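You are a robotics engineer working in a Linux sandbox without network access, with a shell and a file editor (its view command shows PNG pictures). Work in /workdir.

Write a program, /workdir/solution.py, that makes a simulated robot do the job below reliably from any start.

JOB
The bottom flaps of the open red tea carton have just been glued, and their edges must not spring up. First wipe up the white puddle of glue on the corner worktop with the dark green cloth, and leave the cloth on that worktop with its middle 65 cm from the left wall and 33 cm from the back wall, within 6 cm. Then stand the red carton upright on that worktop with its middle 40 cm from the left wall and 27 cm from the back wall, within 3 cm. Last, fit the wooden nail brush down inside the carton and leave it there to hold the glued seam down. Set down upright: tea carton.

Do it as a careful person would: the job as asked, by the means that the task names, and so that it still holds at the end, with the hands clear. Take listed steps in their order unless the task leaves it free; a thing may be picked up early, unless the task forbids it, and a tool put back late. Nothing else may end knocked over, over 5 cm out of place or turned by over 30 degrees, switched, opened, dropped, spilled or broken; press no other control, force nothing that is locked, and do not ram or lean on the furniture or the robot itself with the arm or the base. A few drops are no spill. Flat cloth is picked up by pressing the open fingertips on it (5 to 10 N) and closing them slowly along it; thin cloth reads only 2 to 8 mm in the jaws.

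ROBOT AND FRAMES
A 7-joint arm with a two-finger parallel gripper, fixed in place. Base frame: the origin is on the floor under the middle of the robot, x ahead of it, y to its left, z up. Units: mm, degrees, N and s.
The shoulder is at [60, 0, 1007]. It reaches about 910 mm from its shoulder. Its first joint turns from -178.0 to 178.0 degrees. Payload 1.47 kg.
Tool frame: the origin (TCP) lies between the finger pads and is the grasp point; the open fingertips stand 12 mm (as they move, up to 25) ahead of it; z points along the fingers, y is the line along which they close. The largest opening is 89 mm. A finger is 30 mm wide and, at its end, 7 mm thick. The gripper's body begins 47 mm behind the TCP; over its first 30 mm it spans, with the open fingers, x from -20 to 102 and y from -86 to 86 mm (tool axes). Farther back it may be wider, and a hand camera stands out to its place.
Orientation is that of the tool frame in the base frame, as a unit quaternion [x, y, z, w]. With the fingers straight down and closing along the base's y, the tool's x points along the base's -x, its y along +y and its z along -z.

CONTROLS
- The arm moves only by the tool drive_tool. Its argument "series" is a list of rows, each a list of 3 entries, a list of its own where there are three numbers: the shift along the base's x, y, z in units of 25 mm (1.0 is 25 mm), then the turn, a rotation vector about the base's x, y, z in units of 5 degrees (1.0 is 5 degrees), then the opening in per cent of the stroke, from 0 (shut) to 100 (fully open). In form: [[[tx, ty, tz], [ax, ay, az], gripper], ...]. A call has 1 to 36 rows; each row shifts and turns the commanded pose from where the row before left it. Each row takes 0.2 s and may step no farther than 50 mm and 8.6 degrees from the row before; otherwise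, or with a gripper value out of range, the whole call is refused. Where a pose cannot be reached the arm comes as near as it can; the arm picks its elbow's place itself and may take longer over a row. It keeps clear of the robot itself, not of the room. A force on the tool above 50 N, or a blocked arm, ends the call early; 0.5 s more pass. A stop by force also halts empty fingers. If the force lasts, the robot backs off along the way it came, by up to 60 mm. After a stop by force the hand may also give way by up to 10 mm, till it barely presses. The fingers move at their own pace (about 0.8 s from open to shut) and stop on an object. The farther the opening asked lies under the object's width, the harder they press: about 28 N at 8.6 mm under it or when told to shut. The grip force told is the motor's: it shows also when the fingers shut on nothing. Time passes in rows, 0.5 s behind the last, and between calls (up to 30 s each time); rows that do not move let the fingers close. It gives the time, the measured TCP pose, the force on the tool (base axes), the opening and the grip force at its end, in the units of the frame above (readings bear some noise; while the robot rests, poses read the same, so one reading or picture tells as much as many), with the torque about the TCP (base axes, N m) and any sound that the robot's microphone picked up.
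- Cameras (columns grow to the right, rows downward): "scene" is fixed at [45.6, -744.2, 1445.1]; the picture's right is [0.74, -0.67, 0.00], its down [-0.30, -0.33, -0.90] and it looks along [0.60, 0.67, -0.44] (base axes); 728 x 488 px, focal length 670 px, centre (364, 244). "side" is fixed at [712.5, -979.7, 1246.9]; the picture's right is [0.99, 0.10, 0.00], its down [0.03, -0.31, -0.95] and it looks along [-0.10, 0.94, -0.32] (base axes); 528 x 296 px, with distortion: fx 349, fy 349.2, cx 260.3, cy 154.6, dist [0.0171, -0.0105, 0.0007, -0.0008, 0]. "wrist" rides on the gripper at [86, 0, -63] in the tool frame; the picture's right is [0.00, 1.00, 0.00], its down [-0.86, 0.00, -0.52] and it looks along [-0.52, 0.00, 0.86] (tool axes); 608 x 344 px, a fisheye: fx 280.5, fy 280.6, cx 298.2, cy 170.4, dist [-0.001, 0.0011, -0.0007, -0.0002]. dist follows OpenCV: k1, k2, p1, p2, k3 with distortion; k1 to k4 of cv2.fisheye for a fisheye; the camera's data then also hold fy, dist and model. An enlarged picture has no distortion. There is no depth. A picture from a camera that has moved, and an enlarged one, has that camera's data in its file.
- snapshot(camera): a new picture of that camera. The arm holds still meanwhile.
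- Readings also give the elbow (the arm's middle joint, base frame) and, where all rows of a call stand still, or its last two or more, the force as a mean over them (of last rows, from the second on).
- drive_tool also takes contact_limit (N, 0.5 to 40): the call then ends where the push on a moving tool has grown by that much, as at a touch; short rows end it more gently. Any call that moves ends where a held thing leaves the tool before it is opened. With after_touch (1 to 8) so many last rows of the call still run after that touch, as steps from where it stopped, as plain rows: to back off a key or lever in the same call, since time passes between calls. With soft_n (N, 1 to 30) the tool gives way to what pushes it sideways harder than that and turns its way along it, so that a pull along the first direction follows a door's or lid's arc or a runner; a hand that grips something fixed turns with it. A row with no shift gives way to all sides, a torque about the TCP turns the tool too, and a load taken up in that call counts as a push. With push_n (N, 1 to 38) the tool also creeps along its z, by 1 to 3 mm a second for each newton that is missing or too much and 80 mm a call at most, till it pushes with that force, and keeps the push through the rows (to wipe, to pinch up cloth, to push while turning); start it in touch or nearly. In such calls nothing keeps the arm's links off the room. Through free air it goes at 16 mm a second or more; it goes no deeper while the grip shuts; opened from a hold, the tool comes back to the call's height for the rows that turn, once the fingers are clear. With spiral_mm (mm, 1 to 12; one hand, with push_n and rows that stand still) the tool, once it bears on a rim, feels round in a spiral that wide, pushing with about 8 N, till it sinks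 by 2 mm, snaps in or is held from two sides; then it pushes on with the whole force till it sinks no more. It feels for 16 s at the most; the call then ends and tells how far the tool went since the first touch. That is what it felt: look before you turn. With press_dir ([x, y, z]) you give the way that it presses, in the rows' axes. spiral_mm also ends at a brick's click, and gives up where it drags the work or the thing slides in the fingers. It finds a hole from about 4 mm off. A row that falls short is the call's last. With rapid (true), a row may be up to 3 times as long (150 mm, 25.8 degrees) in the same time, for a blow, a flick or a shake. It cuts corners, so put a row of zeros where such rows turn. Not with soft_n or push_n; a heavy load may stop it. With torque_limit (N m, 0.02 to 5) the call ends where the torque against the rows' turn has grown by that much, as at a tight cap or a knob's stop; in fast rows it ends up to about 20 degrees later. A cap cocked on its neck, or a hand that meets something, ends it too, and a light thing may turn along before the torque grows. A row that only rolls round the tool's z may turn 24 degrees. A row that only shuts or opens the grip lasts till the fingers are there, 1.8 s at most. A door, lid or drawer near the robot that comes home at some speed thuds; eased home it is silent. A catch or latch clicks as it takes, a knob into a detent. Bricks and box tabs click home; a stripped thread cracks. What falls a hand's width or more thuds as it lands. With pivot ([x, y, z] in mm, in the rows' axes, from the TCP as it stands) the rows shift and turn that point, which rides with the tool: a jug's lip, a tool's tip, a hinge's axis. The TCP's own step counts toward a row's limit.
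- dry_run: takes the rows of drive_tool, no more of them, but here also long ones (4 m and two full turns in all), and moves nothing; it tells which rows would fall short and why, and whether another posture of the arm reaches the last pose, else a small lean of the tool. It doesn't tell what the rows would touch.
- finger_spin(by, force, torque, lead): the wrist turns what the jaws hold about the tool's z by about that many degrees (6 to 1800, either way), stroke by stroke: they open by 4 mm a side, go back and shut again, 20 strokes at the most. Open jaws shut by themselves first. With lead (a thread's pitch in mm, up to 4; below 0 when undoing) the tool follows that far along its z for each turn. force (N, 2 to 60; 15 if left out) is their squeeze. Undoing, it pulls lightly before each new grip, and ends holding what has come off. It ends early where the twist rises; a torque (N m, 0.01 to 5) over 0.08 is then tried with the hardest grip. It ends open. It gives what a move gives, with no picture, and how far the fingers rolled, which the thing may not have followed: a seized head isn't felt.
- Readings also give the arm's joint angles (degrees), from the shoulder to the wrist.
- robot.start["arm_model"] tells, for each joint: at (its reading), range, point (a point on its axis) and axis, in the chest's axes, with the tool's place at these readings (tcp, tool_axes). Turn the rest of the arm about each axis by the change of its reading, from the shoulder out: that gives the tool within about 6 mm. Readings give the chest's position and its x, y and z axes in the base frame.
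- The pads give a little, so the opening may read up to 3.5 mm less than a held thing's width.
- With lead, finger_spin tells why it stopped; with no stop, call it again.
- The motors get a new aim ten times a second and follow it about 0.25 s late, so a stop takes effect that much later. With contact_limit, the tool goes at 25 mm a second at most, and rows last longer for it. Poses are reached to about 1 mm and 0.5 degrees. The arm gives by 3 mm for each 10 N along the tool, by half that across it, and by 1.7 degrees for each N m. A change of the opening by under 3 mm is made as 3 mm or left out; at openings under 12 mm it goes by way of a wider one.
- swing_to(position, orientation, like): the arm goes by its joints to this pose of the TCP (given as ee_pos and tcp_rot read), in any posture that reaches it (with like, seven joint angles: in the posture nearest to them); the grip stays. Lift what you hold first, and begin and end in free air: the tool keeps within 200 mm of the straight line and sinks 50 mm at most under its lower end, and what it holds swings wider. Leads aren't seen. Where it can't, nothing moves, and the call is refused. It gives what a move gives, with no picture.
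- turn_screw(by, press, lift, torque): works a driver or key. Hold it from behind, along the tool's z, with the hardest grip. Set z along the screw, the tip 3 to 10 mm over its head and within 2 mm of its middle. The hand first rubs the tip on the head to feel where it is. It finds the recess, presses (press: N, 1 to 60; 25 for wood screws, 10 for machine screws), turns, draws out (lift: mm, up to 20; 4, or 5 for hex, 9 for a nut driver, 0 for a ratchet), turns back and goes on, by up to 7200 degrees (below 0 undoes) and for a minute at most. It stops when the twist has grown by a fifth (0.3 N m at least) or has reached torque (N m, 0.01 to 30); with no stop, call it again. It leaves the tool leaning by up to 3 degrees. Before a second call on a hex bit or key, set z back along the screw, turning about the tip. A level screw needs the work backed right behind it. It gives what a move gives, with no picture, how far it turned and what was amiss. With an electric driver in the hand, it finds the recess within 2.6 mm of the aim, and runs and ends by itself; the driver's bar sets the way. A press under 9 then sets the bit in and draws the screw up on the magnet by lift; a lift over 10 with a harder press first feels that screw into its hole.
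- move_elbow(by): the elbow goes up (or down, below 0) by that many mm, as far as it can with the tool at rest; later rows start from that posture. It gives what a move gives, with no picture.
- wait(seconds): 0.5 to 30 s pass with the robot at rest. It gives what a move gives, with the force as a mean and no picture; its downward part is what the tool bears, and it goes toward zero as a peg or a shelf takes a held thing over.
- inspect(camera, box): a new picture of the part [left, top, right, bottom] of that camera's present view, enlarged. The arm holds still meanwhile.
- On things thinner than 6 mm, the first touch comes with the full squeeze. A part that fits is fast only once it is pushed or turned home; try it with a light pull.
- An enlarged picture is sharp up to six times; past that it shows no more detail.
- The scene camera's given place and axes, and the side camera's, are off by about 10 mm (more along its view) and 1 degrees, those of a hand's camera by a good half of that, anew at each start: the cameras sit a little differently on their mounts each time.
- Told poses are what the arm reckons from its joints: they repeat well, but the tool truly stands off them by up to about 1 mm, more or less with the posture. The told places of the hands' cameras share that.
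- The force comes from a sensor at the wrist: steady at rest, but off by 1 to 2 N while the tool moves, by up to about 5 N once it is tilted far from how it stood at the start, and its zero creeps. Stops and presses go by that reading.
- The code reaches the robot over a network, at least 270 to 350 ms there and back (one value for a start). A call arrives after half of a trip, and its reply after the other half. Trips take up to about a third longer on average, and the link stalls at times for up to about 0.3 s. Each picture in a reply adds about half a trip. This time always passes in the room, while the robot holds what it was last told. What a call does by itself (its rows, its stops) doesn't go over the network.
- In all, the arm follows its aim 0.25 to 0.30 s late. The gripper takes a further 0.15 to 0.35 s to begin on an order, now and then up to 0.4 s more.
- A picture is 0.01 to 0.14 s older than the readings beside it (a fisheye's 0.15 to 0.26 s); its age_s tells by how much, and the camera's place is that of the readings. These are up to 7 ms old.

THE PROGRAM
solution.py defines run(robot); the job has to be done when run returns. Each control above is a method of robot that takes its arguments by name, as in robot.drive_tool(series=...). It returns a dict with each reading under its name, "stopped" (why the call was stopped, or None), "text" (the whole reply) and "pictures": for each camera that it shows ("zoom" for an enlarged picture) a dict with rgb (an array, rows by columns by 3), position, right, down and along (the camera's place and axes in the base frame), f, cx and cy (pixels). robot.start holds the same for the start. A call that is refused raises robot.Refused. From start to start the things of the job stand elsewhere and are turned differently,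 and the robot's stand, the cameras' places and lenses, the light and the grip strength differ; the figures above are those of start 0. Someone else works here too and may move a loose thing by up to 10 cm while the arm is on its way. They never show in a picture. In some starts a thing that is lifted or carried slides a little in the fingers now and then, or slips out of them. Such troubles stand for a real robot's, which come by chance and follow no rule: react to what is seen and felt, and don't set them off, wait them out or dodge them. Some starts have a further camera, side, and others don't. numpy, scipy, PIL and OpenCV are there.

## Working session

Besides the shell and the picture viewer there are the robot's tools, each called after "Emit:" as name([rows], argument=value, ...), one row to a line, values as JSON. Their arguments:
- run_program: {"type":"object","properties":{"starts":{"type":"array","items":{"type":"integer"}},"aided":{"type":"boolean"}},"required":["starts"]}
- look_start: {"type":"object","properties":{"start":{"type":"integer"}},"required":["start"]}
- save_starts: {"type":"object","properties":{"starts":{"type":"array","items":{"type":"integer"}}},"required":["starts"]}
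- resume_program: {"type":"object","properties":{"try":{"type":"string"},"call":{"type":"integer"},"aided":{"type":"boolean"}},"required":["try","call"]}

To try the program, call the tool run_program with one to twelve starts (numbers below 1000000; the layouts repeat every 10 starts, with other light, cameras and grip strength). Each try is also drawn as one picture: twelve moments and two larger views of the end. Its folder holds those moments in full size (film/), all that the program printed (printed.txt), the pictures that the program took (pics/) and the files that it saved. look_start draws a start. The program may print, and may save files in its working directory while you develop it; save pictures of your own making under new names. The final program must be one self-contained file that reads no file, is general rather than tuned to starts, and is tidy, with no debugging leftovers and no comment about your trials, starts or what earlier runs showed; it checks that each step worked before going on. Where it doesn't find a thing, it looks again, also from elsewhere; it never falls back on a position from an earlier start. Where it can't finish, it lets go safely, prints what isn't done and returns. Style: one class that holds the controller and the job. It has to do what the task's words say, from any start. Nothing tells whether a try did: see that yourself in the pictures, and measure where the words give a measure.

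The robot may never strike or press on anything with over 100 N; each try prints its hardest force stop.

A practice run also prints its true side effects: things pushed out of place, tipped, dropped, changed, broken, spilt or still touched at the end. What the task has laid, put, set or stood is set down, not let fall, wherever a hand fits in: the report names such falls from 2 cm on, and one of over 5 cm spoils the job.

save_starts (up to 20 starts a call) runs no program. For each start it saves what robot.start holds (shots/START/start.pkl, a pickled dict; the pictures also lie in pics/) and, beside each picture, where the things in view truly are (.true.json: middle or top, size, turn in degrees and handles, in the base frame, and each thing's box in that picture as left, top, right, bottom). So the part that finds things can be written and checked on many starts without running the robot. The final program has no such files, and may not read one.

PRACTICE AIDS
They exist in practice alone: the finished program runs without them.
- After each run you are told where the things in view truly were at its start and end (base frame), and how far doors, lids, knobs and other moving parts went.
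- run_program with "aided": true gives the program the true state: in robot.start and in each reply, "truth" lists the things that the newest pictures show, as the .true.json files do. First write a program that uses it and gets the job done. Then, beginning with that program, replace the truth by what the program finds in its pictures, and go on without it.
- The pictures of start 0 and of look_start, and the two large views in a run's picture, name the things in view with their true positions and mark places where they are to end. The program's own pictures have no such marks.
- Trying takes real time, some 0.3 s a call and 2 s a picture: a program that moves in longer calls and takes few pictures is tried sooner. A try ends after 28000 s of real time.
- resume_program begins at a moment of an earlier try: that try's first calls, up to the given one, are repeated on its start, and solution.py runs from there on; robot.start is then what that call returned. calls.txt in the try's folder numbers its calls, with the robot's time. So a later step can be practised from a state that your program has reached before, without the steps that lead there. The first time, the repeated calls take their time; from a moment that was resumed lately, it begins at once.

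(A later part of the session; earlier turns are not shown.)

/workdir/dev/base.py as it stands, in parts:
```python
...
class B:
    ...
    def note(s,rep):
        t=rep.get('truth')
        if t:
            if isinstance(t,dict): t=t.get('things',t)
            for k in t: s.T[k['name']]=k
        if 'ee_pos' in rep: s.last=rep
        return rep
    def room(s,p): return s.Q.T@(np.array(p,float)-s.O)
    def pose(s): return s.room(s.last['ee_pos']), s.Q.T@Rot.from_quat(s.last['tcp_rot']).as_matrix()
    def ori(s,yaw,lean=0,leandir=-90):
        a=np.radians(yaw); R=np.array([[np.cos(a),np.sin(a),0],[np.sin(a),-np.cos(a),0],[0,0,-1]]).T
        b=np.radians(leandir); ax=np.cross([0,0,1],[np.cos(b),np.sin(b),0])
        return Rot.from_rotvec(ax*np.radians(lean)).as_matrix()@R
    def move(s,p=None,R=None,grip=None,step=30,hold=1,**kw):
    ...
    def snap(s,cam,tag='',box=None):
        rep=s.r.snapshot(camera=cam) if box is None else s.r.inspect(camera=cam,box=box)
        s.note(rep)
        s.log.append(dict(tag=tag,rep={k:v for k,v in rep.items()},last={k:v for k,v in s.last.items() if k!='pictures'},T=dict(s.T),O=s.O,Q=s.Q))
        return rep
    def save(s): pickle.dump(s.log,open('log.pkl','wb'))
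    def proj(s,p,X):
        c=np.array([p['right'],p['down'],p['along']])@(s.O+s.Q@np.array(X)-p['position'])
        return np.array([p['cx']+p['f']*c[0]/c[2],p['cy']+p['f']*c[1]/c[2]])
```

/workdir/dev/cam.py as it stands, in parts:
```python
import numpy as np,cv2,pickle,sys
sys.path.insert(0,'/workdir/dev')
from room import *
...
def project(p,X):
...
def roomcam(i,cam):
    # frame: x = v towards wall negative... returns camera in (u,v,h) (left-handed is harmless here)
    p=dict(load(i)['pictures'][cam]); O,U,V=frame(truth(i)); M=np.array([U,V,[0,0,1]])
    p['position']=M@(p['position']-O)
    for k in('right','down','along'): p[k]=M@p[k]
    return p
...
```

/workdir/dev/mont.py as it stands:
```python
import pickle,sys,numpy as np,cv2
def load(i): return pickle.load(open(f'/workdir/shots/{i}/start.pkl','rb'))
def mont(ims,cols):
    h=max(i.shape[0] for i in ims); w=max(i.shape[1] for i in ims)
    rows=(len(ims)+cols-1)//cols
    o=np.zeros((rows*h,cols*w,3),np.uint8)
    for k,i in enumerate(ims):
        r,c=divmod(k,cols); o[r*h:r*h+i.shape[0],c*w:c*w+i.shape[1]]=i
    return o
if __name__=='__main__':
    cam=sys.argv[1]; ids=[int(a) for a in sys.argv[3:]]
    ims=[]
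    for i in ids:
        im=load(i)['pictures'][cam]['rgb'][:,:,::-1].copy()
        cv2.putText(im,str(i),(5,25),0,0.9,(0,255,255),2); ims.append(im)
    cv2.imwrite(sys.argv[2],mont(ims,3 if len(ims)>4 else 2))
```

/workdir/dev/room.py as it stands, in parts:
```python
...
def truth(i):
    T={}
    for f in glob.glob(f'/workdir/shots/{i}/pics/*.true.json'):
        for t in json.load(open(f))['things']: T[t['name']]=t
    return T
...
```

Emit:
run_program(starts=[2], aided=true)

```text
start 2: the program ran to its end; ended at 37 s after 32 calls; force stops 0; side effects: none; picture: runs/002_start2/film.png
truly, at the start (base frame, mm): dark green cloth middle [311.0, 400.0, 863.0], its own corners [[300.0, 474.0, 855.0], [301.0, 460.0, 861.0], [330.0, 465.0, 855.0], [265.0, 449.0, 864.0]], 29% lying open; corner worktop top [502.0, 382.0, 850.0], turned -45.0 degrees; tea box middle [311.0, 624.0, 889.0], turned -45.0 degrees; nail brush middle [208.0, 496.0, 867.0], turned 141.0 degrees
truly, at the end (base frame, mm): dark green cloth middle [311.0, 400.0, 863.0], its own corners [[300.0, 474.0, 855.0], [301.0, 460.0, 861.0], [330.0, 465.0, 855.0], [265.0, 449.0, 864.0]], 29% lying open; corner worktop top [502.0, 382.0, 850.0], turned -45.0 degrees; tea box middle [311.0, 624.0, 889.0], turned -45.0 degrees; nail brush middle [208.0, 496.0, 867.0], turned 141.0 degrees
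 -105.7, -23.8, 119.4, -63.7, 153.5, -175.5] F [0.1, 0.0, 0.0] w 88.7 stopped in row 5: the arm was blocked (forearm on something outside); the commanded pose is now the measured one t 6.8
taken
['stopped', 'text', 'taken', 'truth', 'pictures']
move [ 430. -430.  100.] -> [ 429.8 -491.   199.8] angerr 19.2 J [175.3, -106.4, -23.1, 119.6, -64.2, 154.3, -175.4] F [0.1, -0.5, 1.0] w 88.7 None t 8.4
move [ 430. -491.  200.] -> [ 429.8 -491.3  199.3] angerr 0.3 J [175.2, -106.5, -23.2, 119.7, -64.2, 154.3, -175.7] F [0.4, 0.0, 0.2] w 36.0 None t 12.3
move [ 430. -491.  199.] -> [ 429.9 -490.9  199.2] angerr 0.4 J [175.1, -106.5, -23.3, 119.7, -64.3, 154.3, -175.5] F [0.3, -0.1, -0.1] w 0.0 None t 16.1
move [ 430. -491.  199.] -> [ 430.  -492.5  199.5] angerr 78.9 J [175.0, -106.4, -23.3, 119.7, -63.7, 154.2, -175.4] F [0.3, 0.2, 0.1] w 36.0 None t 18.6
move [ 430. -492.  200.] -> [ 429.4 -492.6  199.3] angerr 18.6 J [175.0, -106.3, -23.4, 119.7, -63.7, 154.2, -175.6] F [0.2, 0.1, 0.1] w 88.7 None t 21.3
move [ 124. -430.  150.] -> [ 420.3 -491.6  198.1] angerr 18.2 J [175.0, -106.0, -24.5, 120.5, -63.8, 152.9, -175.6] F [0.3, 0.2, 0.1] w 88.7 stopped in row 2: the arm was blocked; the commanded pose is now the measured one t 22.4
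move [ 124. -330.  130.] -> [ 413.7 -488.4  196.8] angerr 33.8 J [175.6, -106.1, -24.9, 121.1, -64.9, 152.2, -175.7] F [0.0, 0.1, 0.1] w 88.7 stopped in row 2: the arm was blocked (forearm on something outside); the commanded pose is now the measured one t 24.1
would fall short: row 1, 2 (row 1: joint 1, 7 at its end (1 is at the shoulder); short by 40.0 mm and 0.0 degrees; no clear posture reaches the last pose from here) ['stopped', 'text', 'would fall short', 'truth', 'pictures']
move [ 430. -560.  200.] -> [ 414.4 -491.8  196.9] angerr 33.5 J [175.2, -106.1, -24.7, 121.9, -64.4, 152.2, -175.3] F [0.5, 0.1, 0.0] w 88.7 None t 26.8
move [ 430. -560.  250.] -> [ 429.4 -560.4  250.5] angerr 0.4 J [156.7, -91.8, -26.3, 121.2, -45.7, 141.2, -151.3] F [-0.1, 0.0, 0.0] w 88.7 None t 28.6
move [ 430. -520.  250.] -> [ 429.9 -520.3  249.8] angerr 0.3 J [146.0, -112.6, -13.9, 154.4, -76.0, 122.7, -156.4] F [1.3, 0.4, -1.1] w 88.7 None t 30.9
move [ 600. -520.  250.] -> [ 509.8 -519.7  250.7] angerr 0.2 J [121.8, -115.8, -22.6, 150.9, -74.0, 109.5, -175.6] F [1.5, 0.4, -1.0] w 88.7 None t 32.8
move [ 250. -520.  250.] -> [ 249.5 -519.6  249.5] angerr 0.3 J [141.1, -71.9, -23.9, 151.0, -67.6, 92.5, -129.9] F [1.5, 0.2, -1.1] w 88.7 None t 36.2
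```

```bash
cd /workdir; ls runs/002_start2 runs/002_start2/pics | head -80 | tr '\n' ' '; head -c 6000 runs/002_start2/printed.txt | cut -c1-400
```

```text
runs/002_start2: calls.txt film film.png log.pkl pics printed.txt solution.py  runs/002_start2/pics: 000_scene.json 000_scene.png 000_side.json 000_side.png 000_wrist.json 000_wrist.png 005_wrist.json 005_wrist.png 007_zoom.json 007_zoom.png 008_scene.json 008_scene.png 010_zoom.json 010_zoom.png 011_wrist.json 011_wrist.png 014_zoom.json 014_zoom.png 015_wrist.json 015_wrist.png 017_zoom.json 017_zoom.png 018_scene.json 018_scene.png 021_wrist.json 021_wrist.png 023_wrist.json 023_wrist.png 024_scene.json 024_scene.png 025_side.json 025_side.png 031_wrist.json 031_wrist.png 033_wrist.json 033_wrist.png 036_wrist.json 036_wrist.png [{'name': 'dark green cloth', 'centre': [311.0, 400.0, 863.0], 'corners': [[381.0, 403.0, 862.0], [300.0, 474.0, 855.0], [232.0, 388.0, 856.0], [319.0, 334.0, 864.0]], 'top_z': 882.0, 'own_corners': [[300.0, 474.0, 855.0], [301.0, 460.0, 861.0], [330.0, 465.0, 855.0], [265.0, 449.0, 864.0]], 'lies_open': 0.29}, {'name': 'corner worktop', 'top': [502.0, 382.0, 850.0], 'size': [820.0, 380.0], 'yaw':
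[ 165.18851045 -507.11514755  321.2       ] [[-0.70569115 -0.70851958  0.        ]
 [-0.70851958  0.70569115  0.        ]
 [ 0.          0.         -1.        ]]
move [ 165. -540.  250.] -> [ 165.8 -540.3  249.7] angerr 0.1 J [80.3, -24.3, 3.0, 118.7, 1.2, 85.5, -97.2] F [0.2, 0.0, -0.1] w 88.7 None t 1.5
t: 1.5
ee_pos: [95.8, 349.4, 1099.7]
tcp_rot: [-0.001, 1.0, 0.0, 0.001]
force: [0.2, 0.0, -0.1]
moment: [0.0, 0.02, 0.0]
grip_width: 88.7
gripper_force: 0.0
joint angles: [80.3, -24.3, 3.0, 118.7, 1.2, 85.5, -97.2]
elbow: [44.9, -71.0, 1296.2]
joints allow a turn about the tool's z of: [280.0, -90.0]
chest position: [0.1, -0.1, 1007.0]
chest axes: [[1.0, 0.0, 0.0], [0.0, 1.0, 0.0], [0.0, 0.0, 1.0]]
['stopped', 'text', 't', 'ee_pos', 'tcp_rot', 'force', 'moment', 'grip_width', 'gripper_force', 'joint angles', 'elbow', "joints allow a turn about the tool's z of", 'chest position', 'chest axes', 'truth', 'pictures'] []
move [ 430. -500.  200.] -> [ 429.2 -500.1  200.4] angerr 0.2 J [133.9, -78.0, -45.1, 126.3, -50.2, 115.8, -175.5] F [0.2, -0.2, -0.3] w 88.7 None t 5.0
move [ 430. -480.  200.] -> [ 430.6 -491.9  201.7] angerr 19.6 J [174.2, -105.7, -23.8, 119.4, -63.7, 153.5, -175.5] F [0.1, 0.0, 0.0] w 88.7 stopped in row 5: the arm was blocked (forearm on something outside); the commanded pose is now the measured one t 6.8
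taken
['stopped', 'text', 'taken', 'truth', 'pictures']
move [ 430. -430.  100.] -> [ 429.8 -491.   199.8] angerr 19.2 J [175.3, -106.4, -23.1, 119.6, -64.2, 154.3, -175.4] F [0.1, -0.5, 1.0] w 88.7 None t 8.4
move [ 430. -491.  200.] -> [ 429.8 -491.3  199.3] angerr 0.3 J [175.2, -106.5, -23.2, 119.7, -64.2, 154.3, -175.7] F [0.4, 0.0, 0.2] w 36.0 None t 12.3
move [ 430. -491.  199.] -> [ 429.9 -490.9  199.2] angerr 0.4 J [175.1, -106.5, -23.3, 119.7, -64.3, 154.3, -175.5] F [0.3, -0.1, -0.1] w 0.0 None t 16.1
move [ 430. -491.  199.] -> [ 430.  -492.5  199.5] angerr 78.9 J [175.0, -106.4, -23.3, 119.7, -63.7, 154.2, -175.4] F [0.3, 0.2, 0.1] w 36.0 None t 18.6
move [ 430. -492.  200.] -> [ 429.4 -492.6  199.3] angerr 18.6 J [175.0, -106.3, -23.4, 119.7, -63.7, 154.2, -175.6] F [0.2, 0.1, 0.1] w 88.7 None t 21.3
move [ 124. -430.  150.] -> [ 420.3 -491.6  198.1] angerr 18.2 J [175.0, -106.0, -24.5, 120.5, -63.8, 152.9, -175.6] F [0.3, 0.2, 0.1] w 88.7 stopped in row 2: the arm was blocked; the commanded pose is now the measured one t 22.4
move [ 124. -330.  130.] -> [ 413.7 -488.4  196.8] angerr 33.8 J [175.6, -106.1, -24.9, 121.1, -64.9, 152.2, -175.7] F [0.0, 0.1, 0.1] w 88.7 stopped in row 2: the arm was blocked (forearm on something outside); the commanded pose is now the measured one t 24.1
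would fall short: row 1, 2 (row 1: joint 1, 7 at its end (1 is at the shoulder); short by 40.0 mm and 0.0 degrees; no clear posture reaches the last pose from here) ['stopped', 'text', 'would fall short', 'truth', 'pictures']
move [ 430. -560.  200.] -> [ 414.4 -491.8  196.9] angerr 33.5 J [175.2, -106.1, -24.7, 121.9, -64.4, 152.2, -175.3] F [0.5, 0.1, 0.0] w 88.7 None t 26.8
move [ 430. -560.  250.] -> [ 429.4 -560.4  250.5] angerr 0.4 J [156.7, -91.8, -26.3, 121.2, -45.7, 141.2, -151.3] F [-0.1, 0.0, 0.0] w 88.7 None t 28.6
move [ 430. -520.  250.] -> [ 429.9 -520.3  249.8] angerr 0.3 J [146.0, -112.6, -13.9, 154.4, -76.0, 122.7, -156.4] F [1.3, 0.4, -1.1] w 88.7 None t 30.9
move [ 600. -520.  250.] -> [ 509.8 -519.7  250.7] angerr 0.2 J [121.8, -115.8, -22.6, 150.9, -74.0, 109.5, -175.6] F [1.5, 0.4, -1.0] w 88.7 None t 32.8
move [ 250. -520.  250.] -> [ 249.5 -519.6  249.5] angerr 0.3 J [141.1, -71.9, -23.9, 151.0, -67.6, 92.5, -129.9] F [1.5, 0.2, -1.1] w 88.7 None t 36.2
```

View /workdir/runs/002_start2/film.png

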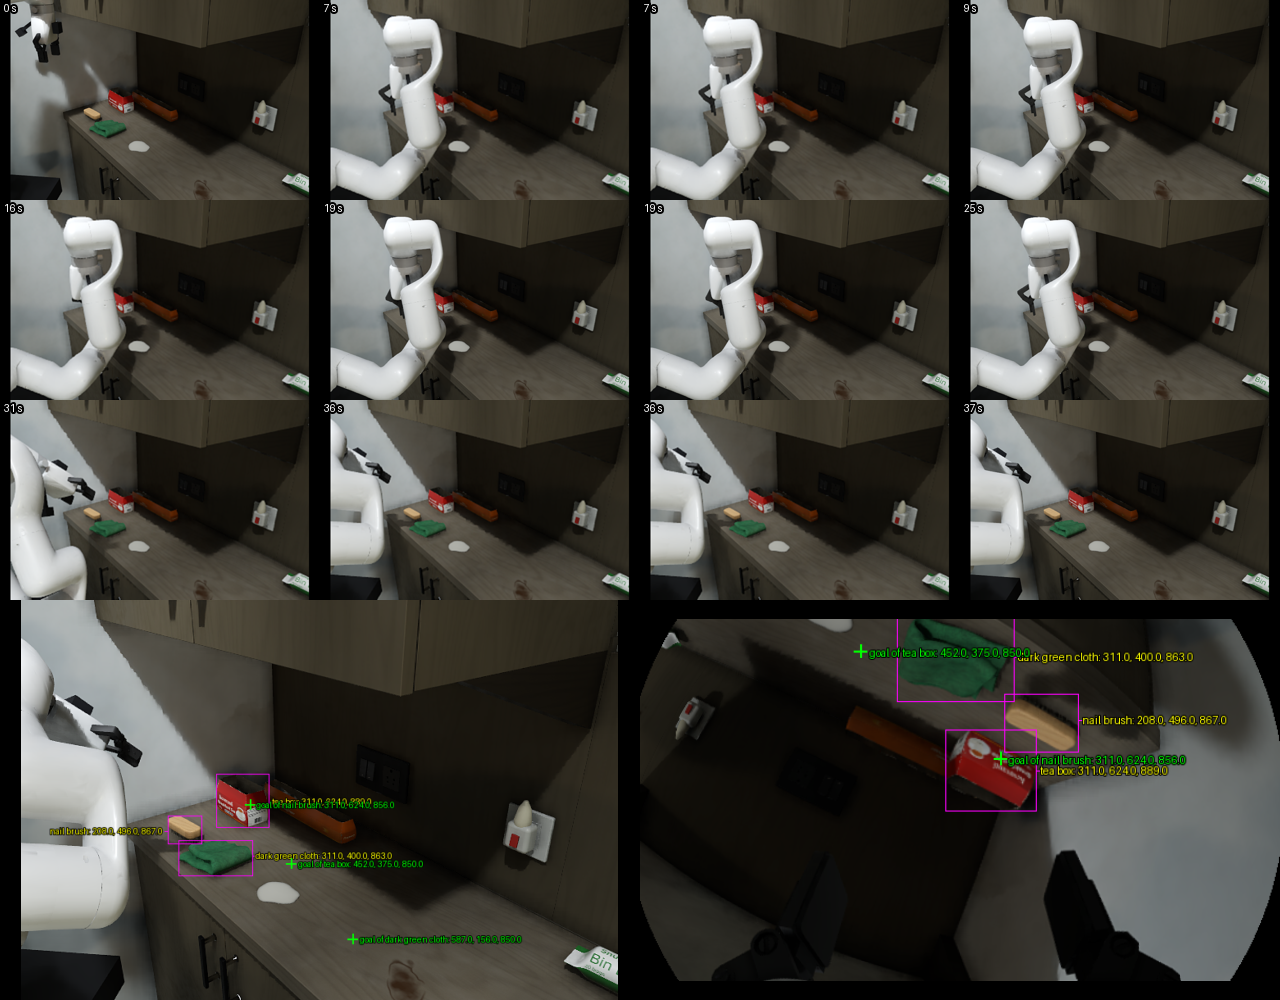

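```bash
cd /workdir; cat >> dev/base.py <<'E'
    def fk(s,q):
        m=s.r.start['arm_model']; R=np.eye(3); t=np.zeros(3); pts=[]
        for a,a0,p,ax in zip(q,m['at'],m['point'],m['axis']):
            pts.append(R@p+t)
            Rj=Rot.from_rotvec(np.array(ax)*np.radians(a-a0)).as_matrix()
            t=t+R@(np.array(p)-Rj@p); R=R@Rj
        c=np.array(s.last['chest position'])
        return s.room(R@m['tcp']+t+c), s.Q.T@R@np.array(m['tool_axes']).T, [s.room(p+c) for p in pts]
    def ik(s,p,R):
        from scipy.optimize import least_squares
        d=s.O+s.Q@p-[60,0,0]; az=np.degrees(np.arctan2(d[1],d[0]))
        x=s.Q@R[:,0]; j7=(az-np.degrees(np.arctan2(x[1],x[0]))+180)%360-180
        def f(q):
            P,Rr,_=s.fk(q); return np.r_[P-p,3*Rot.from_matrix(Rr@R.T).as_rotvec(degrees=True),0.3*q[2]]
        return least_squares(f,[az,0,0,100,0,80,j7]).x
    def swing(s,p,R):
        q=s.ik(np.array(p,float),R)
        rep=s.note(s.r.swing_to(position=(s.O+s.Q@p).tolist(),orientation=Rot.from_matrix(s.Q@R).as_quat().tolist(),like=q.tolist()))
        print('swing',p,np.round(q),rep['joint angles'],np.round(s.pose()[0],1),rep['stopped'],rep['t'])
E
cat dev/base.py > solution.py; cat >> solution.py <<'E'
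def run(robot):
    b=B(robot)
    p,R=b.pose()
    b.move([300,-520,280])
    b.move(None,b.ori(150))
    b.move(None,b.ori(90)); b.snap('wrist','a90')
    b.move([380,-480,250],b.ori(45)); b.snap('wrist','a45')
    b.move([430,-480,200],b.ori(0))
    rep=b.snap('wrist','a'); 
    sc=robot.start['pictures']['scene']
    def zoom(tag,dz=60,h=110):
        c=b.proj(sc,b.pose()[0]+[0,0,dz]); b.snap('scene',tag,[int(c[0]-h),int(c[1]-h),int(c[0]+h),int(c[1]+h)])
    b.move([430,-430,100],b.ori(0))
    zoom('g_open'); b.snap('scene','full')
    b.move(None,b.ori(-25))
    zoom('g_open2',20,70)
    b.move(grip=40,hold=6); zoom('g_40',20,70); b.snap('wrist','g40')
    b.move(grip=0,hold=6); zoom('g_0',20,70); b.snap('wrist','g0')
    b.move(None,b.ori(60),grip=40,hold=6); zoom('g_40b'); b.snap('scene','full2')
    b.move(None,b.ori(0),grip=100,hold=6)
    c=b.room(b.T['tea box']['centre'])
    b.move([c[0]+30,-430,150],b.ori(0)); b.snap('wrist','b')
    b.move([c[0]+30,-330,130],b.ori(0,30)); b.snap('wrist','c'); b.snap('scene','full3'); b.snap('side','s3')
    b.move([c[0]+30,-260,125],b.ori(0,35)); b.snap('wrist','c2'); b.snap('wrist','c2z',[150,20,450,320]); b.snap('scene','full4')
    b.move([300,-430,150],b.ori(0,30))
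    b.move([430,-480,200],b.ori(0,0))
    b.move([430,-430,250],b.ori(0,60)); b.snap('wrist','d')
    b.move([650,-430,250],b.ori(0,60)); b.snap('wrist','e')
    b.move([250,-430,250],b.ori(0,60)); b.snap('wrist','f')
    b.save()
E
python3 - <<'E'
import sys,pickle,types; sys.path.insert(0,'dev')
from base import *
from room import truth
st=pickle.load(open('shots/2/start.pkl','rb')); st['truth']=list(truth(2).values())
b=B(types.SimpleNamespace(start=st))
for p,R in [([300,-520,280],b.ori(150)),([430,-430,100],b.ori(-25)),([154,-260,125],b.ori(0,35)),([430,-430,250],b.ori(0,60)),([650,-430,250],b.ori(0,60)),([250,-430,250],b.ori(0,60)),([400,-270,130],b.ori(0,0)),([74,-133,70],b.ori(0,0))]:
    q=b.ik(np.array(p,float),R); print(p,np.round(q),[np.round(x).tolist() for x in b.fk(q)[2][2:]])
E
```

```text
[300, -520, 280] [ 62. -32.  -0. 119.   0.  93. -43.] [[432.0, -960.0, 406.0], [419.0, -917.0, 434.0], [322.0, -593.0, 527.0], [322.0, -593.0, 527.0], [300.0, -520.0, 430.0]]
[430, -430, 100] [ 39. -15.  -0. 136.   0.  60. 109.] [[379.0, -888.0, 440.0], [385.0, -838.0, 454.0], [422.0, -506.0, 347.0], [422.0, -506.0, 347.0], [430.0, -430.0, 250.0]]
[154, -260, 125] [ 70.   7.   0. 119. -34.  25. 143.] [[372.0, -779.0, 448.0], [350.0, -731.0, 441.0], [214.0, -439.0, 301.0], [214.0, -439.0, 301.0], [154.0, -346.0, 248.0]]
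[430, -430, 250] [ 41. -56.  -0. 167.  23.  10.  65.] [[369.0, -1054.0, 322.0], [372.0, -1025.0, 365.0], [398.0, -678.0, 314.0], [398.0, -678.0, 314.0], [430.0, -560.0, 325.0]]
[650, -430, 250] [ -3. -28.  -0. 141.  70.  43.  -3.] [[285.0, -906.0, 415.0], [319.0, -875.0, 440.0], [574.0, -642.0, 376.0], [574.0, -642.0, 376.0], [650.0, -560.0, 325.0]]
[250, -430, 250] [ 68. -47.   0. 157. -60.  23. 160.] [[472.0, -1010.0, 356.0], [458.0, -977.0, 395.0], [321.0, -657.0, 351.0], [321.0, -657.0, 351.0], [250.0, -560.0, 325.0]]
[400, -270, 130] [44. 14.  0. 98.  0. 69. 89.] [[389.0, -744.0, 442.0], [390.0, -693.0, 430.0], [398.0, -346.0, 377.0], [398.0, -346.0, 377.0], [400.0, -270.0, 280.0]]
[74, -133, 70] [ 70.  67.   0.  23.  -0.  84. 115.] [[275.0, -568.0, 272.0], [266.0, -549.0, 224.0], [123.0, -239.0, 304.0], [123.0, -239.0, 304.0], [87.0, -160.0, 216.0]]
```

```bash
cd /workdir; sed -i 's/b.move(\[430,-430,250\],b.ori(0,60))/b.move([430,-430,300],b.ori(0,40))/; s/b.move(\[650,-430,250\],b.ori(0,60))/b.move([700,-430,300],b.ori(0,40))/; s/b.move(\[250,-430,250\],b.ori(0,60))/b.move([300,-430,300],b.ori(20,40))/' solution.py; tail -5 solution.py
```

```text
    b.move([430,-480,200],b.ori(0,0))
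    b.move([430,-430,300],b.ori(0,40)); b.snap('wrist','d')
    b.move([700,-430,300],b.ori(0,40)); b.snap('wrist','e')
    b.move([300,-430,300],b.ori(20,40)); b.snap('wrist','f')
    b.save()
```

Emit:
run_program(starts=[2], aided=true)

```text
start 2: the program ran to its end; ended at 61 s after 41 calls; force stops 0; side effects: none; picture: runs/003_start2/film.png
truly, at the start (base frame, mm): dark green cloth middle [311.0, 400.0, 863.0], its own corners [[300.0, 474.0, 855.0], [301.0, 460.0, 861.0], [330.0, 465.0, 855.0], [265.0, 449.0, 864.0]], 29% lying open; corner worktop top [502.0, 382.0, 850.0], turned -45.0 degrees; tea box middle [311.0, 624.0, 889.0], turned -45.0 degrees; nail brush middle [208.0, 496.0, 867.0], turned 141.0 degrees
truly, at the end (base frame, mm): dark green cloth middle [311.0, 400.0, 863.0], its own corners [[300.0, 474.0, 855.0], [301.0, 460.0, 861.0], [330.0, 465.0, 855.0], [265.0, 449.0, 864.0]], 29% lying open; corner worktop top [502.0, 382.0, 850.0], turned -45.0 degrees; tea box middle [311.0, 624.0, 889.0], turned -45.0 degrees; nail brush middle [208.0, 496.0, 867.0], turned 141.0 degrees; left black switch middle [602.0, 584.0, 999.0], turned to -6.0 degrees (shut -6.0, open 6.0); right black switch middle [619.0, 567.0, 999.0], turned to -6.0 degrees (shut -6.0, open 6.0); baking paper box middle [468.0, 621.0, 874.0], turned -45.0 degrees
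truly, parts that move: right black switch turns from -6 (shut) to 6 (open) degrees: -6 at the start, -6 to -6 on the way, -6 at the end; left black switch turns from -6 (shut) to 6 (open) degrees: -6 at the start, -6 to -6 on the way, -6 at the end; spray bottle trigger turns from 0 (shut) to 20 (open) degrees: -0 at the start, -0 to -0 on the way, -0 at the end; night light switch turns from -8 (shut) to 8 (open) degrees: -8 at the start, -8 to -8 on the way, -8 at the end
w 88.7 None t 5.1
move [ 300. -520.  280.] -> [ 299.5 -520.3  280.6] angerr 0.2 J [41.8, -32.9, 13.2, 118.9, 7.2, 93.3, 8.1] F [0.1, 0.0, 0.0] w 88.7 None t 7.7
move [ 380. -480.  250.] -> [ 380.1 -480.5  249.3] angerr 0.3 J [29.1, -28.8, 12.5, 121.5, 6.2, 86.7, 39.6] F [0.3, -0.1, 0.3] w 88.7 None t 10.5
move [ 430. -480.  200.] -> [ 430.1 -479.1  199.9] angerr 0.4 J [17.0, -29.1, 16.2, 129.3, 7.9, 79.2, 75.1] F [0.0, -0.1, -0.1] w 88.7 None t 13.2
move [ 430. -430.  100.] -> [ 430.  -430.   100.2] angerr 0.4 J [16.2, -16.1, 21.2, 135.3, 6.4, 60.1, 78.1] F [0.3, 0.2, 0.1] w 88.7 None t 15.5
move [ 430. -430.  100.] -> [ 429.6 -430.7  100.4] angerr 0.3 J [12.8, -16.9, 24.2, 135.6, 8.0, 60.0, 102.3] F [0.3, -0.1, 0.0] w 88.7 None t 18.4
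move [ 430. -431.  100.] -> [ 429.7 -430.7  100.3] angerr 0.0 J [12.8, -16.9, 24.2, 135.6, 8.0, 60.0, 102.3] F [0.4, 0.1, 0.1] w 36.0 None t 21.9
move [ 430. -431.  100.] -> [ 429.7 -430.7  100.3] angerr 0.0 J [12.8, -16.9, 24.2, 135.6, 8.0, 60.0, 102.3] F [0.3, 0.2, 0.0] w 0.0 None t 25.6
move [ 430. -431.  100.] -> [ 429.9 -430.   100.5] angerr 0.1 J [23.4, -15.6, 14.4, 135.4, 4.4, 59.8, 20.1] F [0.3, 0.5, -0.1] w 36.0 None t 30.9
move [ 430. -430.  100.] -> [ 430.  -430.1  100.1] angerr 0.2 J [15.6, -16.3, 21.6, 135.4, 7.0, 59.9, 77.9] F [0.2, 0.3, -0.2] w 88.7 None t 35.4
move [ 154. -430.  150.] -> [ 153.5 -429.9  150.4] angerr 0.1 J [26.4, -7.9, 47.5, 117.1, 6.3, 68.2, 116.4] F [0.3, 0.6, 0.0] w 88.7 None t 38.4
move [ 154. -330.  130.] -> [ 154.6 -330.3  129.7] angerr 0.4 J [19.1, -5.6, 54.1, 128.9, -20.5, 29.1, 134.6] F [1.0, 0.3, -0.7] w 88.7 None t 40.7
move [ 154. -260.  125.] -> [ 153.2 -259.8  125.6] angerr 0.2 J [20.9, 12.3, 52.0, 116.9, -49.4, 31.7, 152.3] F [1.4, 0.2, -0.9] w 88.7 None t 43.7
move [ 300. -430.  150.] -> [ 300.  -430.9  149.1] angerr 0.4 J [39.5, -39.0, 21.2, 155.3, 11.1, 32.4, 96.7] F [1.2, 0.3, -0.9] w 88.7 None t 47.9
move [ 430. -480.  200.] -> [ 430.5 -479.5  200.1] angerr 0.2 J [32.8, -28.0, 3.9, 129.6, 1.8, 78.5, 80.9] F [0.1, 0.4, 0.0] w 88.7 None t 49.9
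move [ 430. -430.  300.] -> [ 429.6 -430.3  300.2] angerr 0.2 J [34.5, -47.1, 1.3, 142.1, 9.5, 45.8, 76.4] F [1.5, 0.1, -1.1] w 88.7 None t 52.2
move [ 700. -430.  300.] -> [ 699.8 -429.3  300.8] angerr 0.2 J [42.1, -23.7, -38.7, 118.8, 14.8, 50.5, 40.3] F [1.4, 0.4, -1.1] w 88.7 None t 55.7
move [ 300. -430.  300.] -> [ 299.  -429.5  299. ] angerr 0.1 J [41.1, -46.8, 15.6, 140.9, 6.1, 45.2, 78.2] F [1.4, 0.4, -1.1] w 88.7 None t 60.1
```

```bash
cd /workdir; cat > dev/showlog.py <<'E'
import pickle,sys,cv2,numpy as np
sys.path.insert(0,'/workdir/dev')
from mont import mont
L=pickle.load(open(sys.argv[1]+'/log.pkl','rb')); tags=sys.argv[4:]; cols=int(sys.argv[3])
ims=[]
for l in L:
    if l['tag'] in tags:
        for c,p in l['rep']['pictures'].items():
            im=(255*(p['rgb'][:,:,::-1]/255.)**0.6).astype(np.uint8).copy(); cv2.putText(im,l['tag'],(5,25),0,0.8,(0,255,255),2); ims.append(im); print(l['tag'],im.shape,p['f'])
cv2.imwrite(sys.argv[2],mont(ims,cols))
E
python3 dev/showlog.py runs/003_start2 view/a.png 3 g_open g_open2 g_40 g_0 g_40b full; python3 dev/showlog.py runs/003_start2 view/b.png 3 a90 a g40 g0 b c c2 d e; python3 -c "
import pickle
L=pickle.load(open('runs/003_start2/log.pkl','rb'))
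for k,v in L[-1]['T'].items(): print(v)"
```

```text
g_open (488, 728, 3) 1487.0
full (488, 728, 3) 670.4
g_open2 (488, 728, 3) 2336.8
g_40 (488, 728, 3) 2336.8
g_0 (488, 728, 3) 2336.8
g_40b (488, 728, 3) 1487.0
a90 (344, 608, 3) 280.5
a (344, 608, 3) 280.5
g40 (344, 608, 3) 280.5
g0 (344, 608, 3) 280.5
b (344, 608, 3) 280.5
c (344, 608, 3) 280.5
c2 (344, 608, 3) 280.5
d (344, 608, 3) 280.5
e (344, 608, 3) 280.5
{'name': 'dark green cloth', 'centre': [311.0, 400.0, 863.0], 'corners': [[381.0, 403.0, 862.0], [300.0, 474.0, 855.0], [232.0, 388.0, 856.0], [319.0, 334.0, 864.0]], 'top_z': 882.0, 'own_corners': [[300.0, 474.0, 855.0], [301.0, 460.0, 861.0], [330.0, 465.0, 855.0], [265.0, 449.0, 864.0]], 'lies_open': 0.29}
{'name': 'corner worktop', 'top': [502.0, 382.0, 850.0], 'size': [820.0, 380.0], 'yaw': -45.0}
{'name': 'tea box', 'centre': [311.0, 624.0, 889.0], 'size': [140.0, 66.0, 78.0], 'yaw': -45.0, 'tilt': 0, 'foot_top_z': [850.0, 928.0]}
{'name': 'nail brush', 'centre': [208.0, 496.0, 867.0], 'size': [95.0, 36.0, 34.0], 'yaw': 141.0, 'tilt': 0, 'foot_top_z': [850.0, 884.0]}
{'name': 'baking paper box', 'centre': [468.0, 621.0, 874.0], 'size': [312.0, 48.0, 48.0], 'yaw': -45.0, 'tilt': 0, 'foot_top_z': [850.0, 898.0]}
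{'name': 'right black switch', 'centre': [619.0, 567.0, 999.0], 'handles': [[617.0, 565.0, 987.0]], 'moves': 'turns', 'axis': [0.71, -0.71, 0.0], 'pivot': [621.0, 569.0, 999.0], 'now': -6.0, 'shut_open': [-6.0, 6.0]}
{'name': 'left black switch', 'centre': [602.0, 584.0, 999.0], 'handles': [[600.0, 582.0, 987.0]], 'moves': 'turns', 'axis': [0.71, -0.71, 0.0], 'pivot': [604.0, 586.0, 999.0], 'now': -6.0, 'shut_open': [-6.0, 6.0]}
{'name': 'bottle top', 'centre': [799.0, -21.0, 857.0], 'size': [31.0, 31.0, 13.0], 'yaw': -45.0, 'tilt': 0, 'foot_top_z': [850.0, 863.0]}
{'name': 'spray bottle trigger', 'centre': [665.0, -340.0, 1075.0], 'handles': [[661.0, -335.0, 1070.0]], 'moves': 'turns', 'axis': [-0.71, -0.71, 0.0], 'pivot': [668.0, -343.0, 1098.0], 'now': -0.0, 'shut_open': [0.0, 20.0]}
{'name': 'night light switch', 'centre': [863.0, 276.0, 996.0], 'handles': [[861.0, 274.0, 990.0]], 'moves': 'turns', 'axis': [0.71, -0.71, 0.0], 'pivot': [865.0, 278.0, 996.0], 'now': -8.0, 'shut_open': [-8.0, 8.0]}
{'name': 'night light', 'centre': [883.0, 296.0, 1020.0], 'size': [44.0, 91.0, 51.0], 'yaw': -45.0, 'tilt': 90, 'foot_top_z': [975.0, 1066.0]}
```

View /workdir/view/a.png

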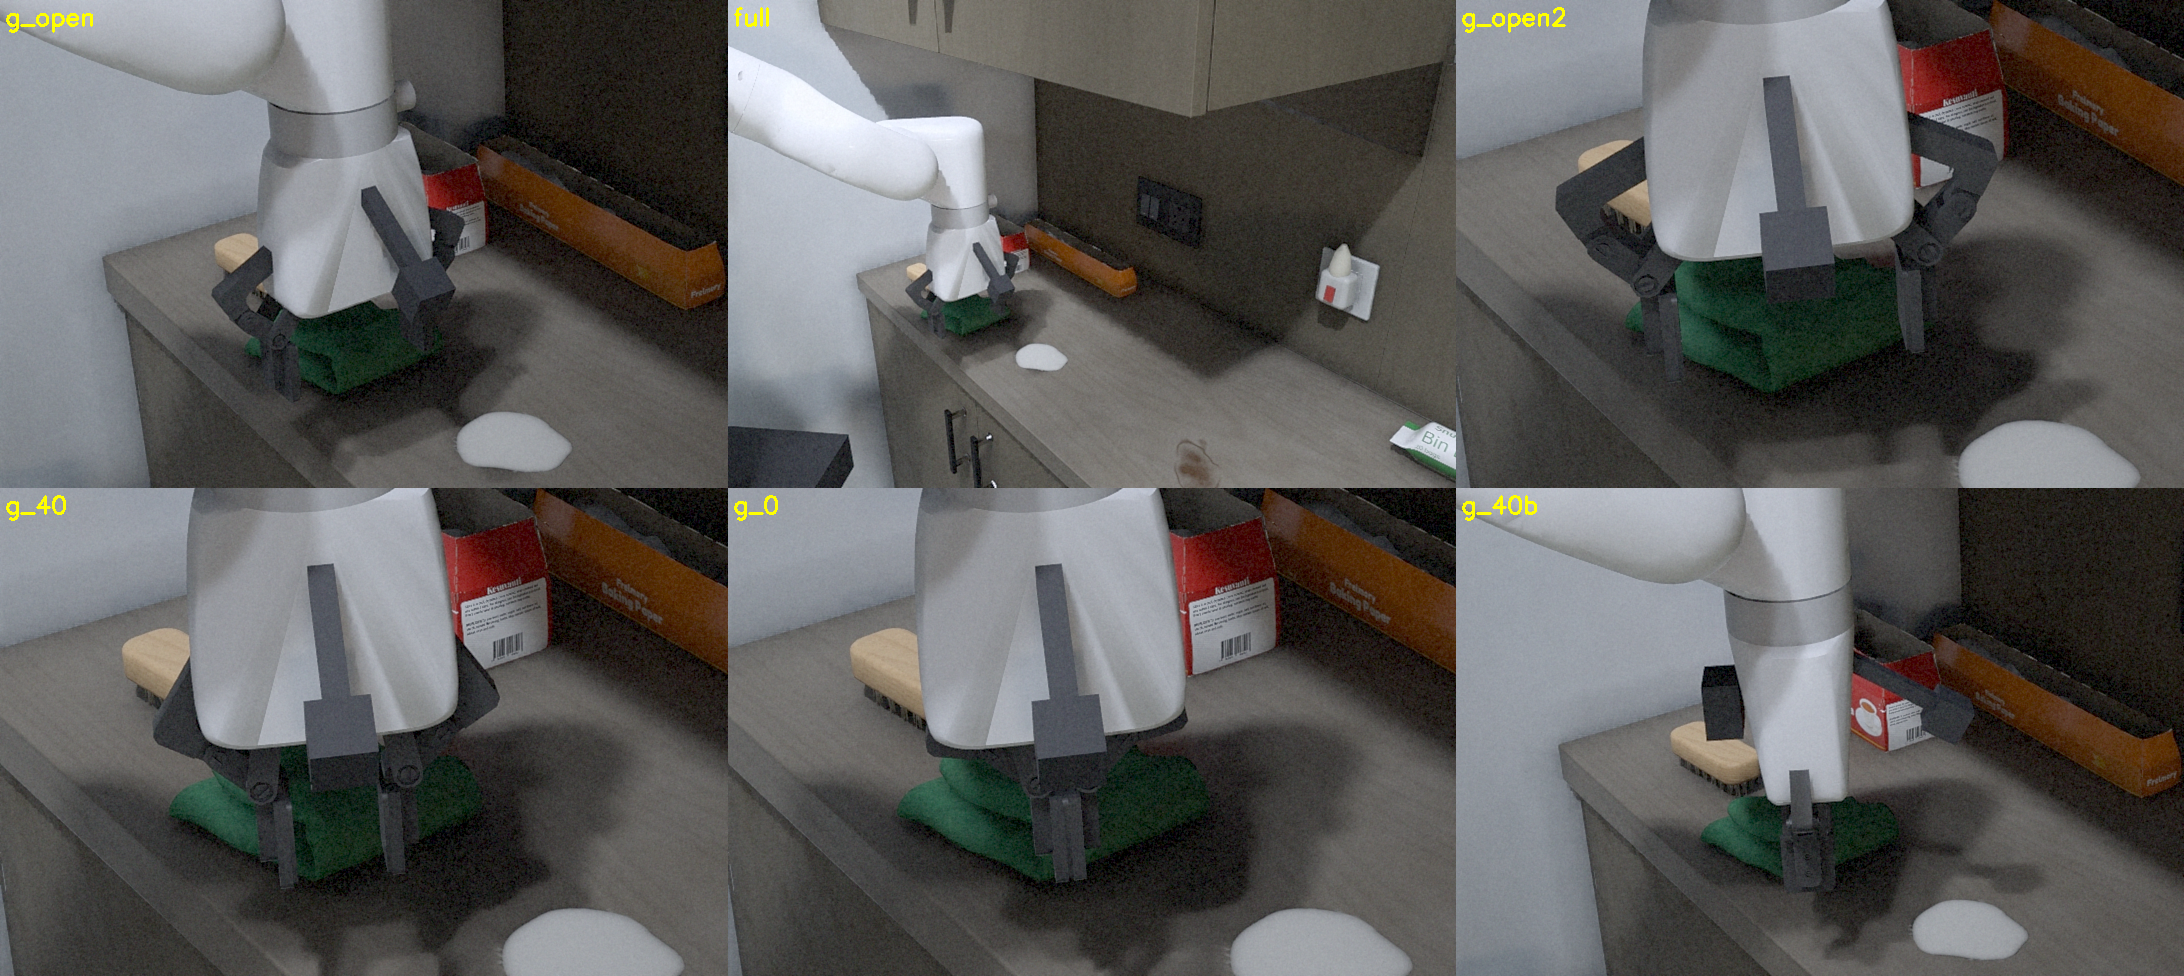

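View /workdir/view/b.png

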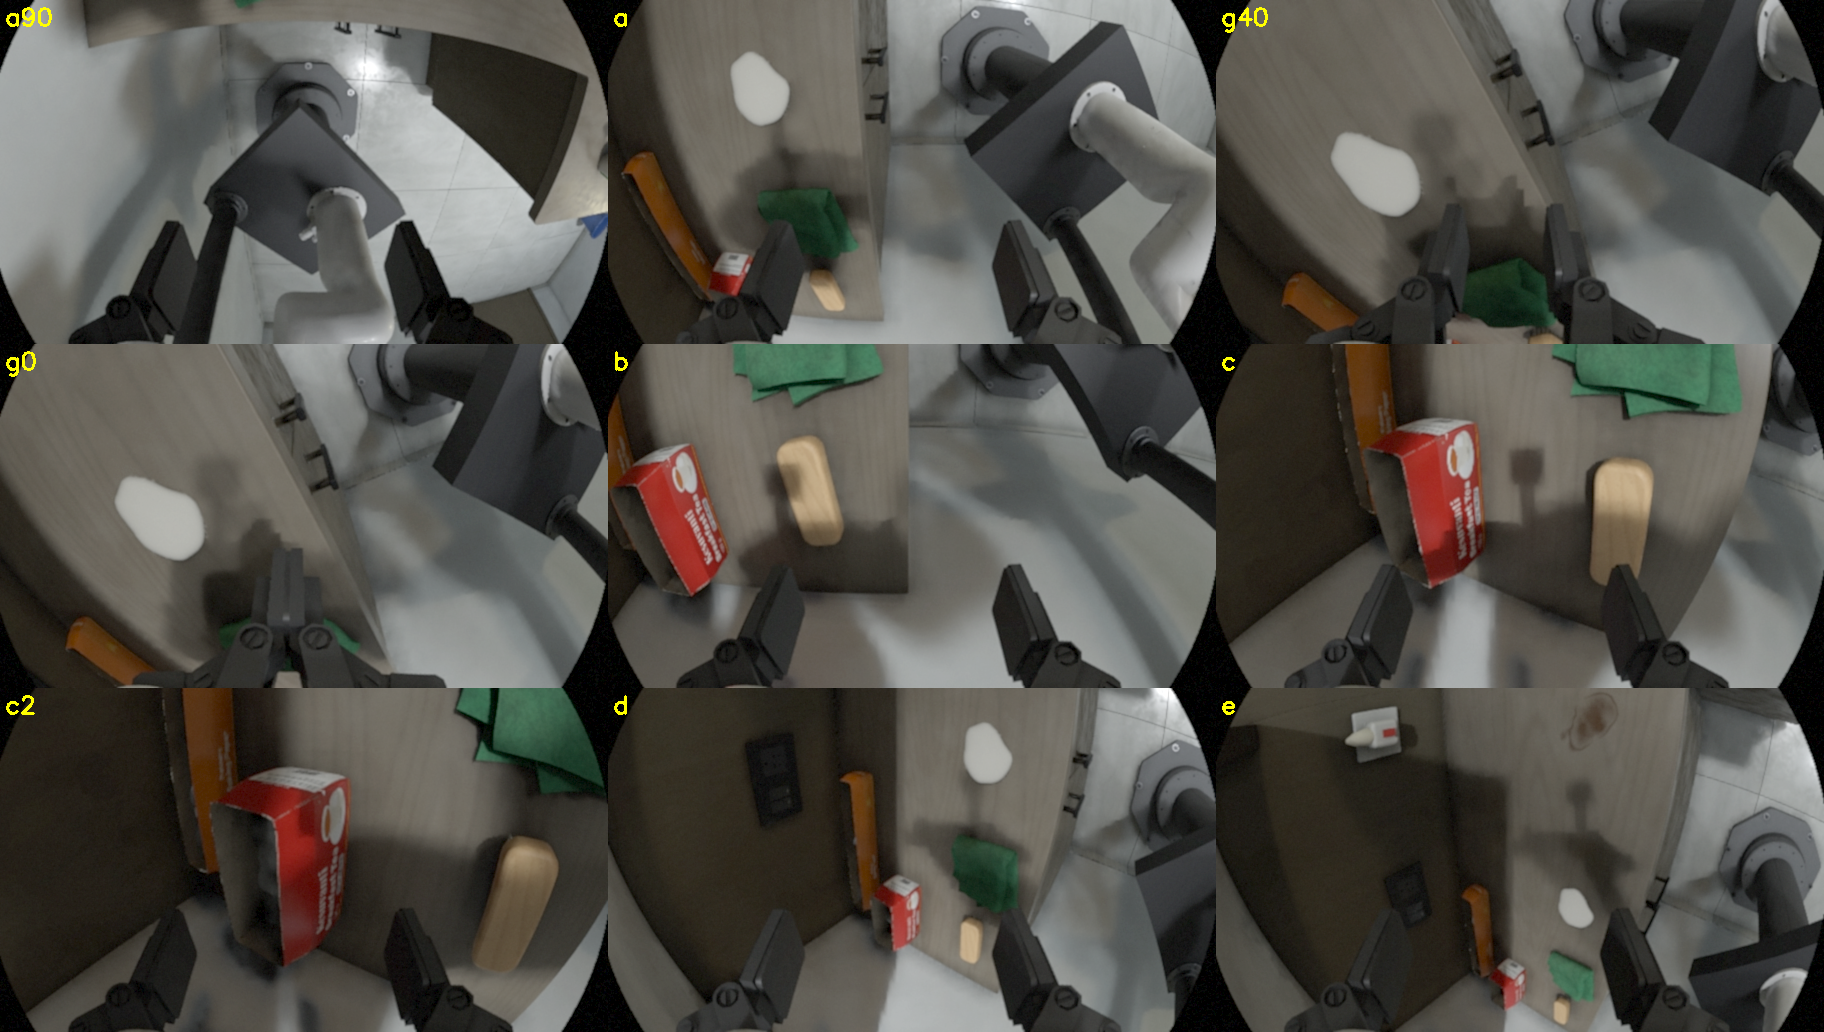

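```bash
cd /workdir; python3 - <<'E'
import sys; sys.path.insert(0,'dev')
from cam import *
from scipy.optimize import least_squares
from scipy.spatial.transform import Rotation as Rot
k=2184/2036
def px(i,x,y): return np.array([x*k-(i%3)*728,y*k-(i//3)*488])
P={'cab':{0:(497,94),1:(1131,237),2:(1796,108),3:(478,711),4:(1234,619),6:(330,988),7:(968,1068),9:(400,1550)},
'fl':{0:(139,247),1:(950,319),2:(1479,255),3:(163,654),4:(1026,701),6:(129,1096),7:(884,1087),9:(135,1571)},
'pud':{0:(320,321),1:(1037,348),2:(1649,333),3:(324,757),4:(1111,739),6:(247,1099),7:(967,1175),8:(1709,1113),9:(291,1670)},
'inner':{1:(1130,431),4:(1190,829),6:(341,1143),7:(971,1327)},
'nl':{0:(594,256),1:(1153,314),2:(1918,275),3:(590,723),4:(1262,721),6:(348,1041),7:(1154,1178),9:(556,1640)},
'handle':{1:(1014,203),4:(1098,577),3:(218,484)},
'cabback':{1:(1180,257),2:(2003,147),4:(1322,652),7:(1216,1092),9:(655,1528)},
'cableft':{1:(947,220),4:(1030,600),8:(1357,1118)}}
ids=[0,1,2,3,4,6,7,8,9]; C={i:roomcam(i,'scene') for i in ids}; names=list(P)
def cams(x):
    o={}
    for n,i in enumerate(ids):
        p=dict(C[i]); R=Rot.from_rotvec(x[6*n:6*n+3],degrees=True).as_matrix()
        for kk in('right','down','along'): p[kk]=R@p[kk]
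        p['position']=p['position']+x[6*n+3:6*n+6]; o[i]=p
    return o
def f(x):
    c=cams(x); X=x[54:].reshape(-1,3); r=[x[:54]/np.tile([1,1,1,12,12,12],9)]
    for n,nm in enumerate(names):
        for i,p in P[nm].items(): r.append((project(c[i],X[n])-px(i,*p))/1.5)
    r.append((X[2]-[457,322,0])/2); r.append((X[1]-[0,440,0])/[3,8,1]); r.append([X[3][2]])
    return np.concatenate(r)
x0=np.r_[np.zeros(54),np.tile([400,300,100.],len(names))]
s=least_squares(f,x0,loss='soft_l1')
for n,nm in enumerate(names): print(nm,s.x[54:].reshape(-1,3)[n].round())
print(np.round(s.fun[54:]*1.5).astype(int))
L=pickle.load(open('runs/003_start2/log.pkl','rb'))
g={l['tag']:list(l['rep']['pictures'].values())[0] for l in L}
a=g['c2z']['rgb'][:,:,::-1]; b=cv2.resize(g['g_40']['rgb'][200:420,130:530,::-1],None,fx=2.2,fy=2.2,interpolation=cv2.INTER_CUBIC)
c=cv2.resize(load(8)['pictures']['scene']['rgb'][190:300,85:235,::-1],None,fx=4.4,fy=4.4,interpolation=cv2.INTER_CUBIC)
d=cv2.resize(g['g40']['rgb'][190:344,130:440,::-1],None,fx=2.8,fy=2.8,interpolation=cv2.INTER_CUBIC)
cv2.imwrite('view/a.png',(255*(mont([a,b,c,d],2)/255.)**0.5).astype(np.uint8))
E
```

```text
cab [837. 426. 468.]
fl [  1. 431.  -0.]
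pud [457. 322.   1.]
inner [862. 438.  -0.]
nl [765.  52. 152.]
handle [464. 447. 542.]
cabback [831.  16. 358.]
cableft [  1. 419. 456.]
[ 1  0  0  0  0  0  0  0 -5  0  0 -1 -1  0  0  0  1  0 -2  0  0  0 -7  0
  0 -1  0 -1  0  1  1  0  0  1  0  0 -1  0  2 -1  0  0  1  1  2  0  0  0
 -1  1  0  0  2  0  0  0 -1  0 -1  0  0 -1 -1  0  0  1  1  0  0  0  1 -1
  0  1  0  0 -1  0  0  0  1  0  0 -1 -1  3  0  1  0 -1  1  1  0 -2  0  0
  0  0  1  1 -2  0  0]
```

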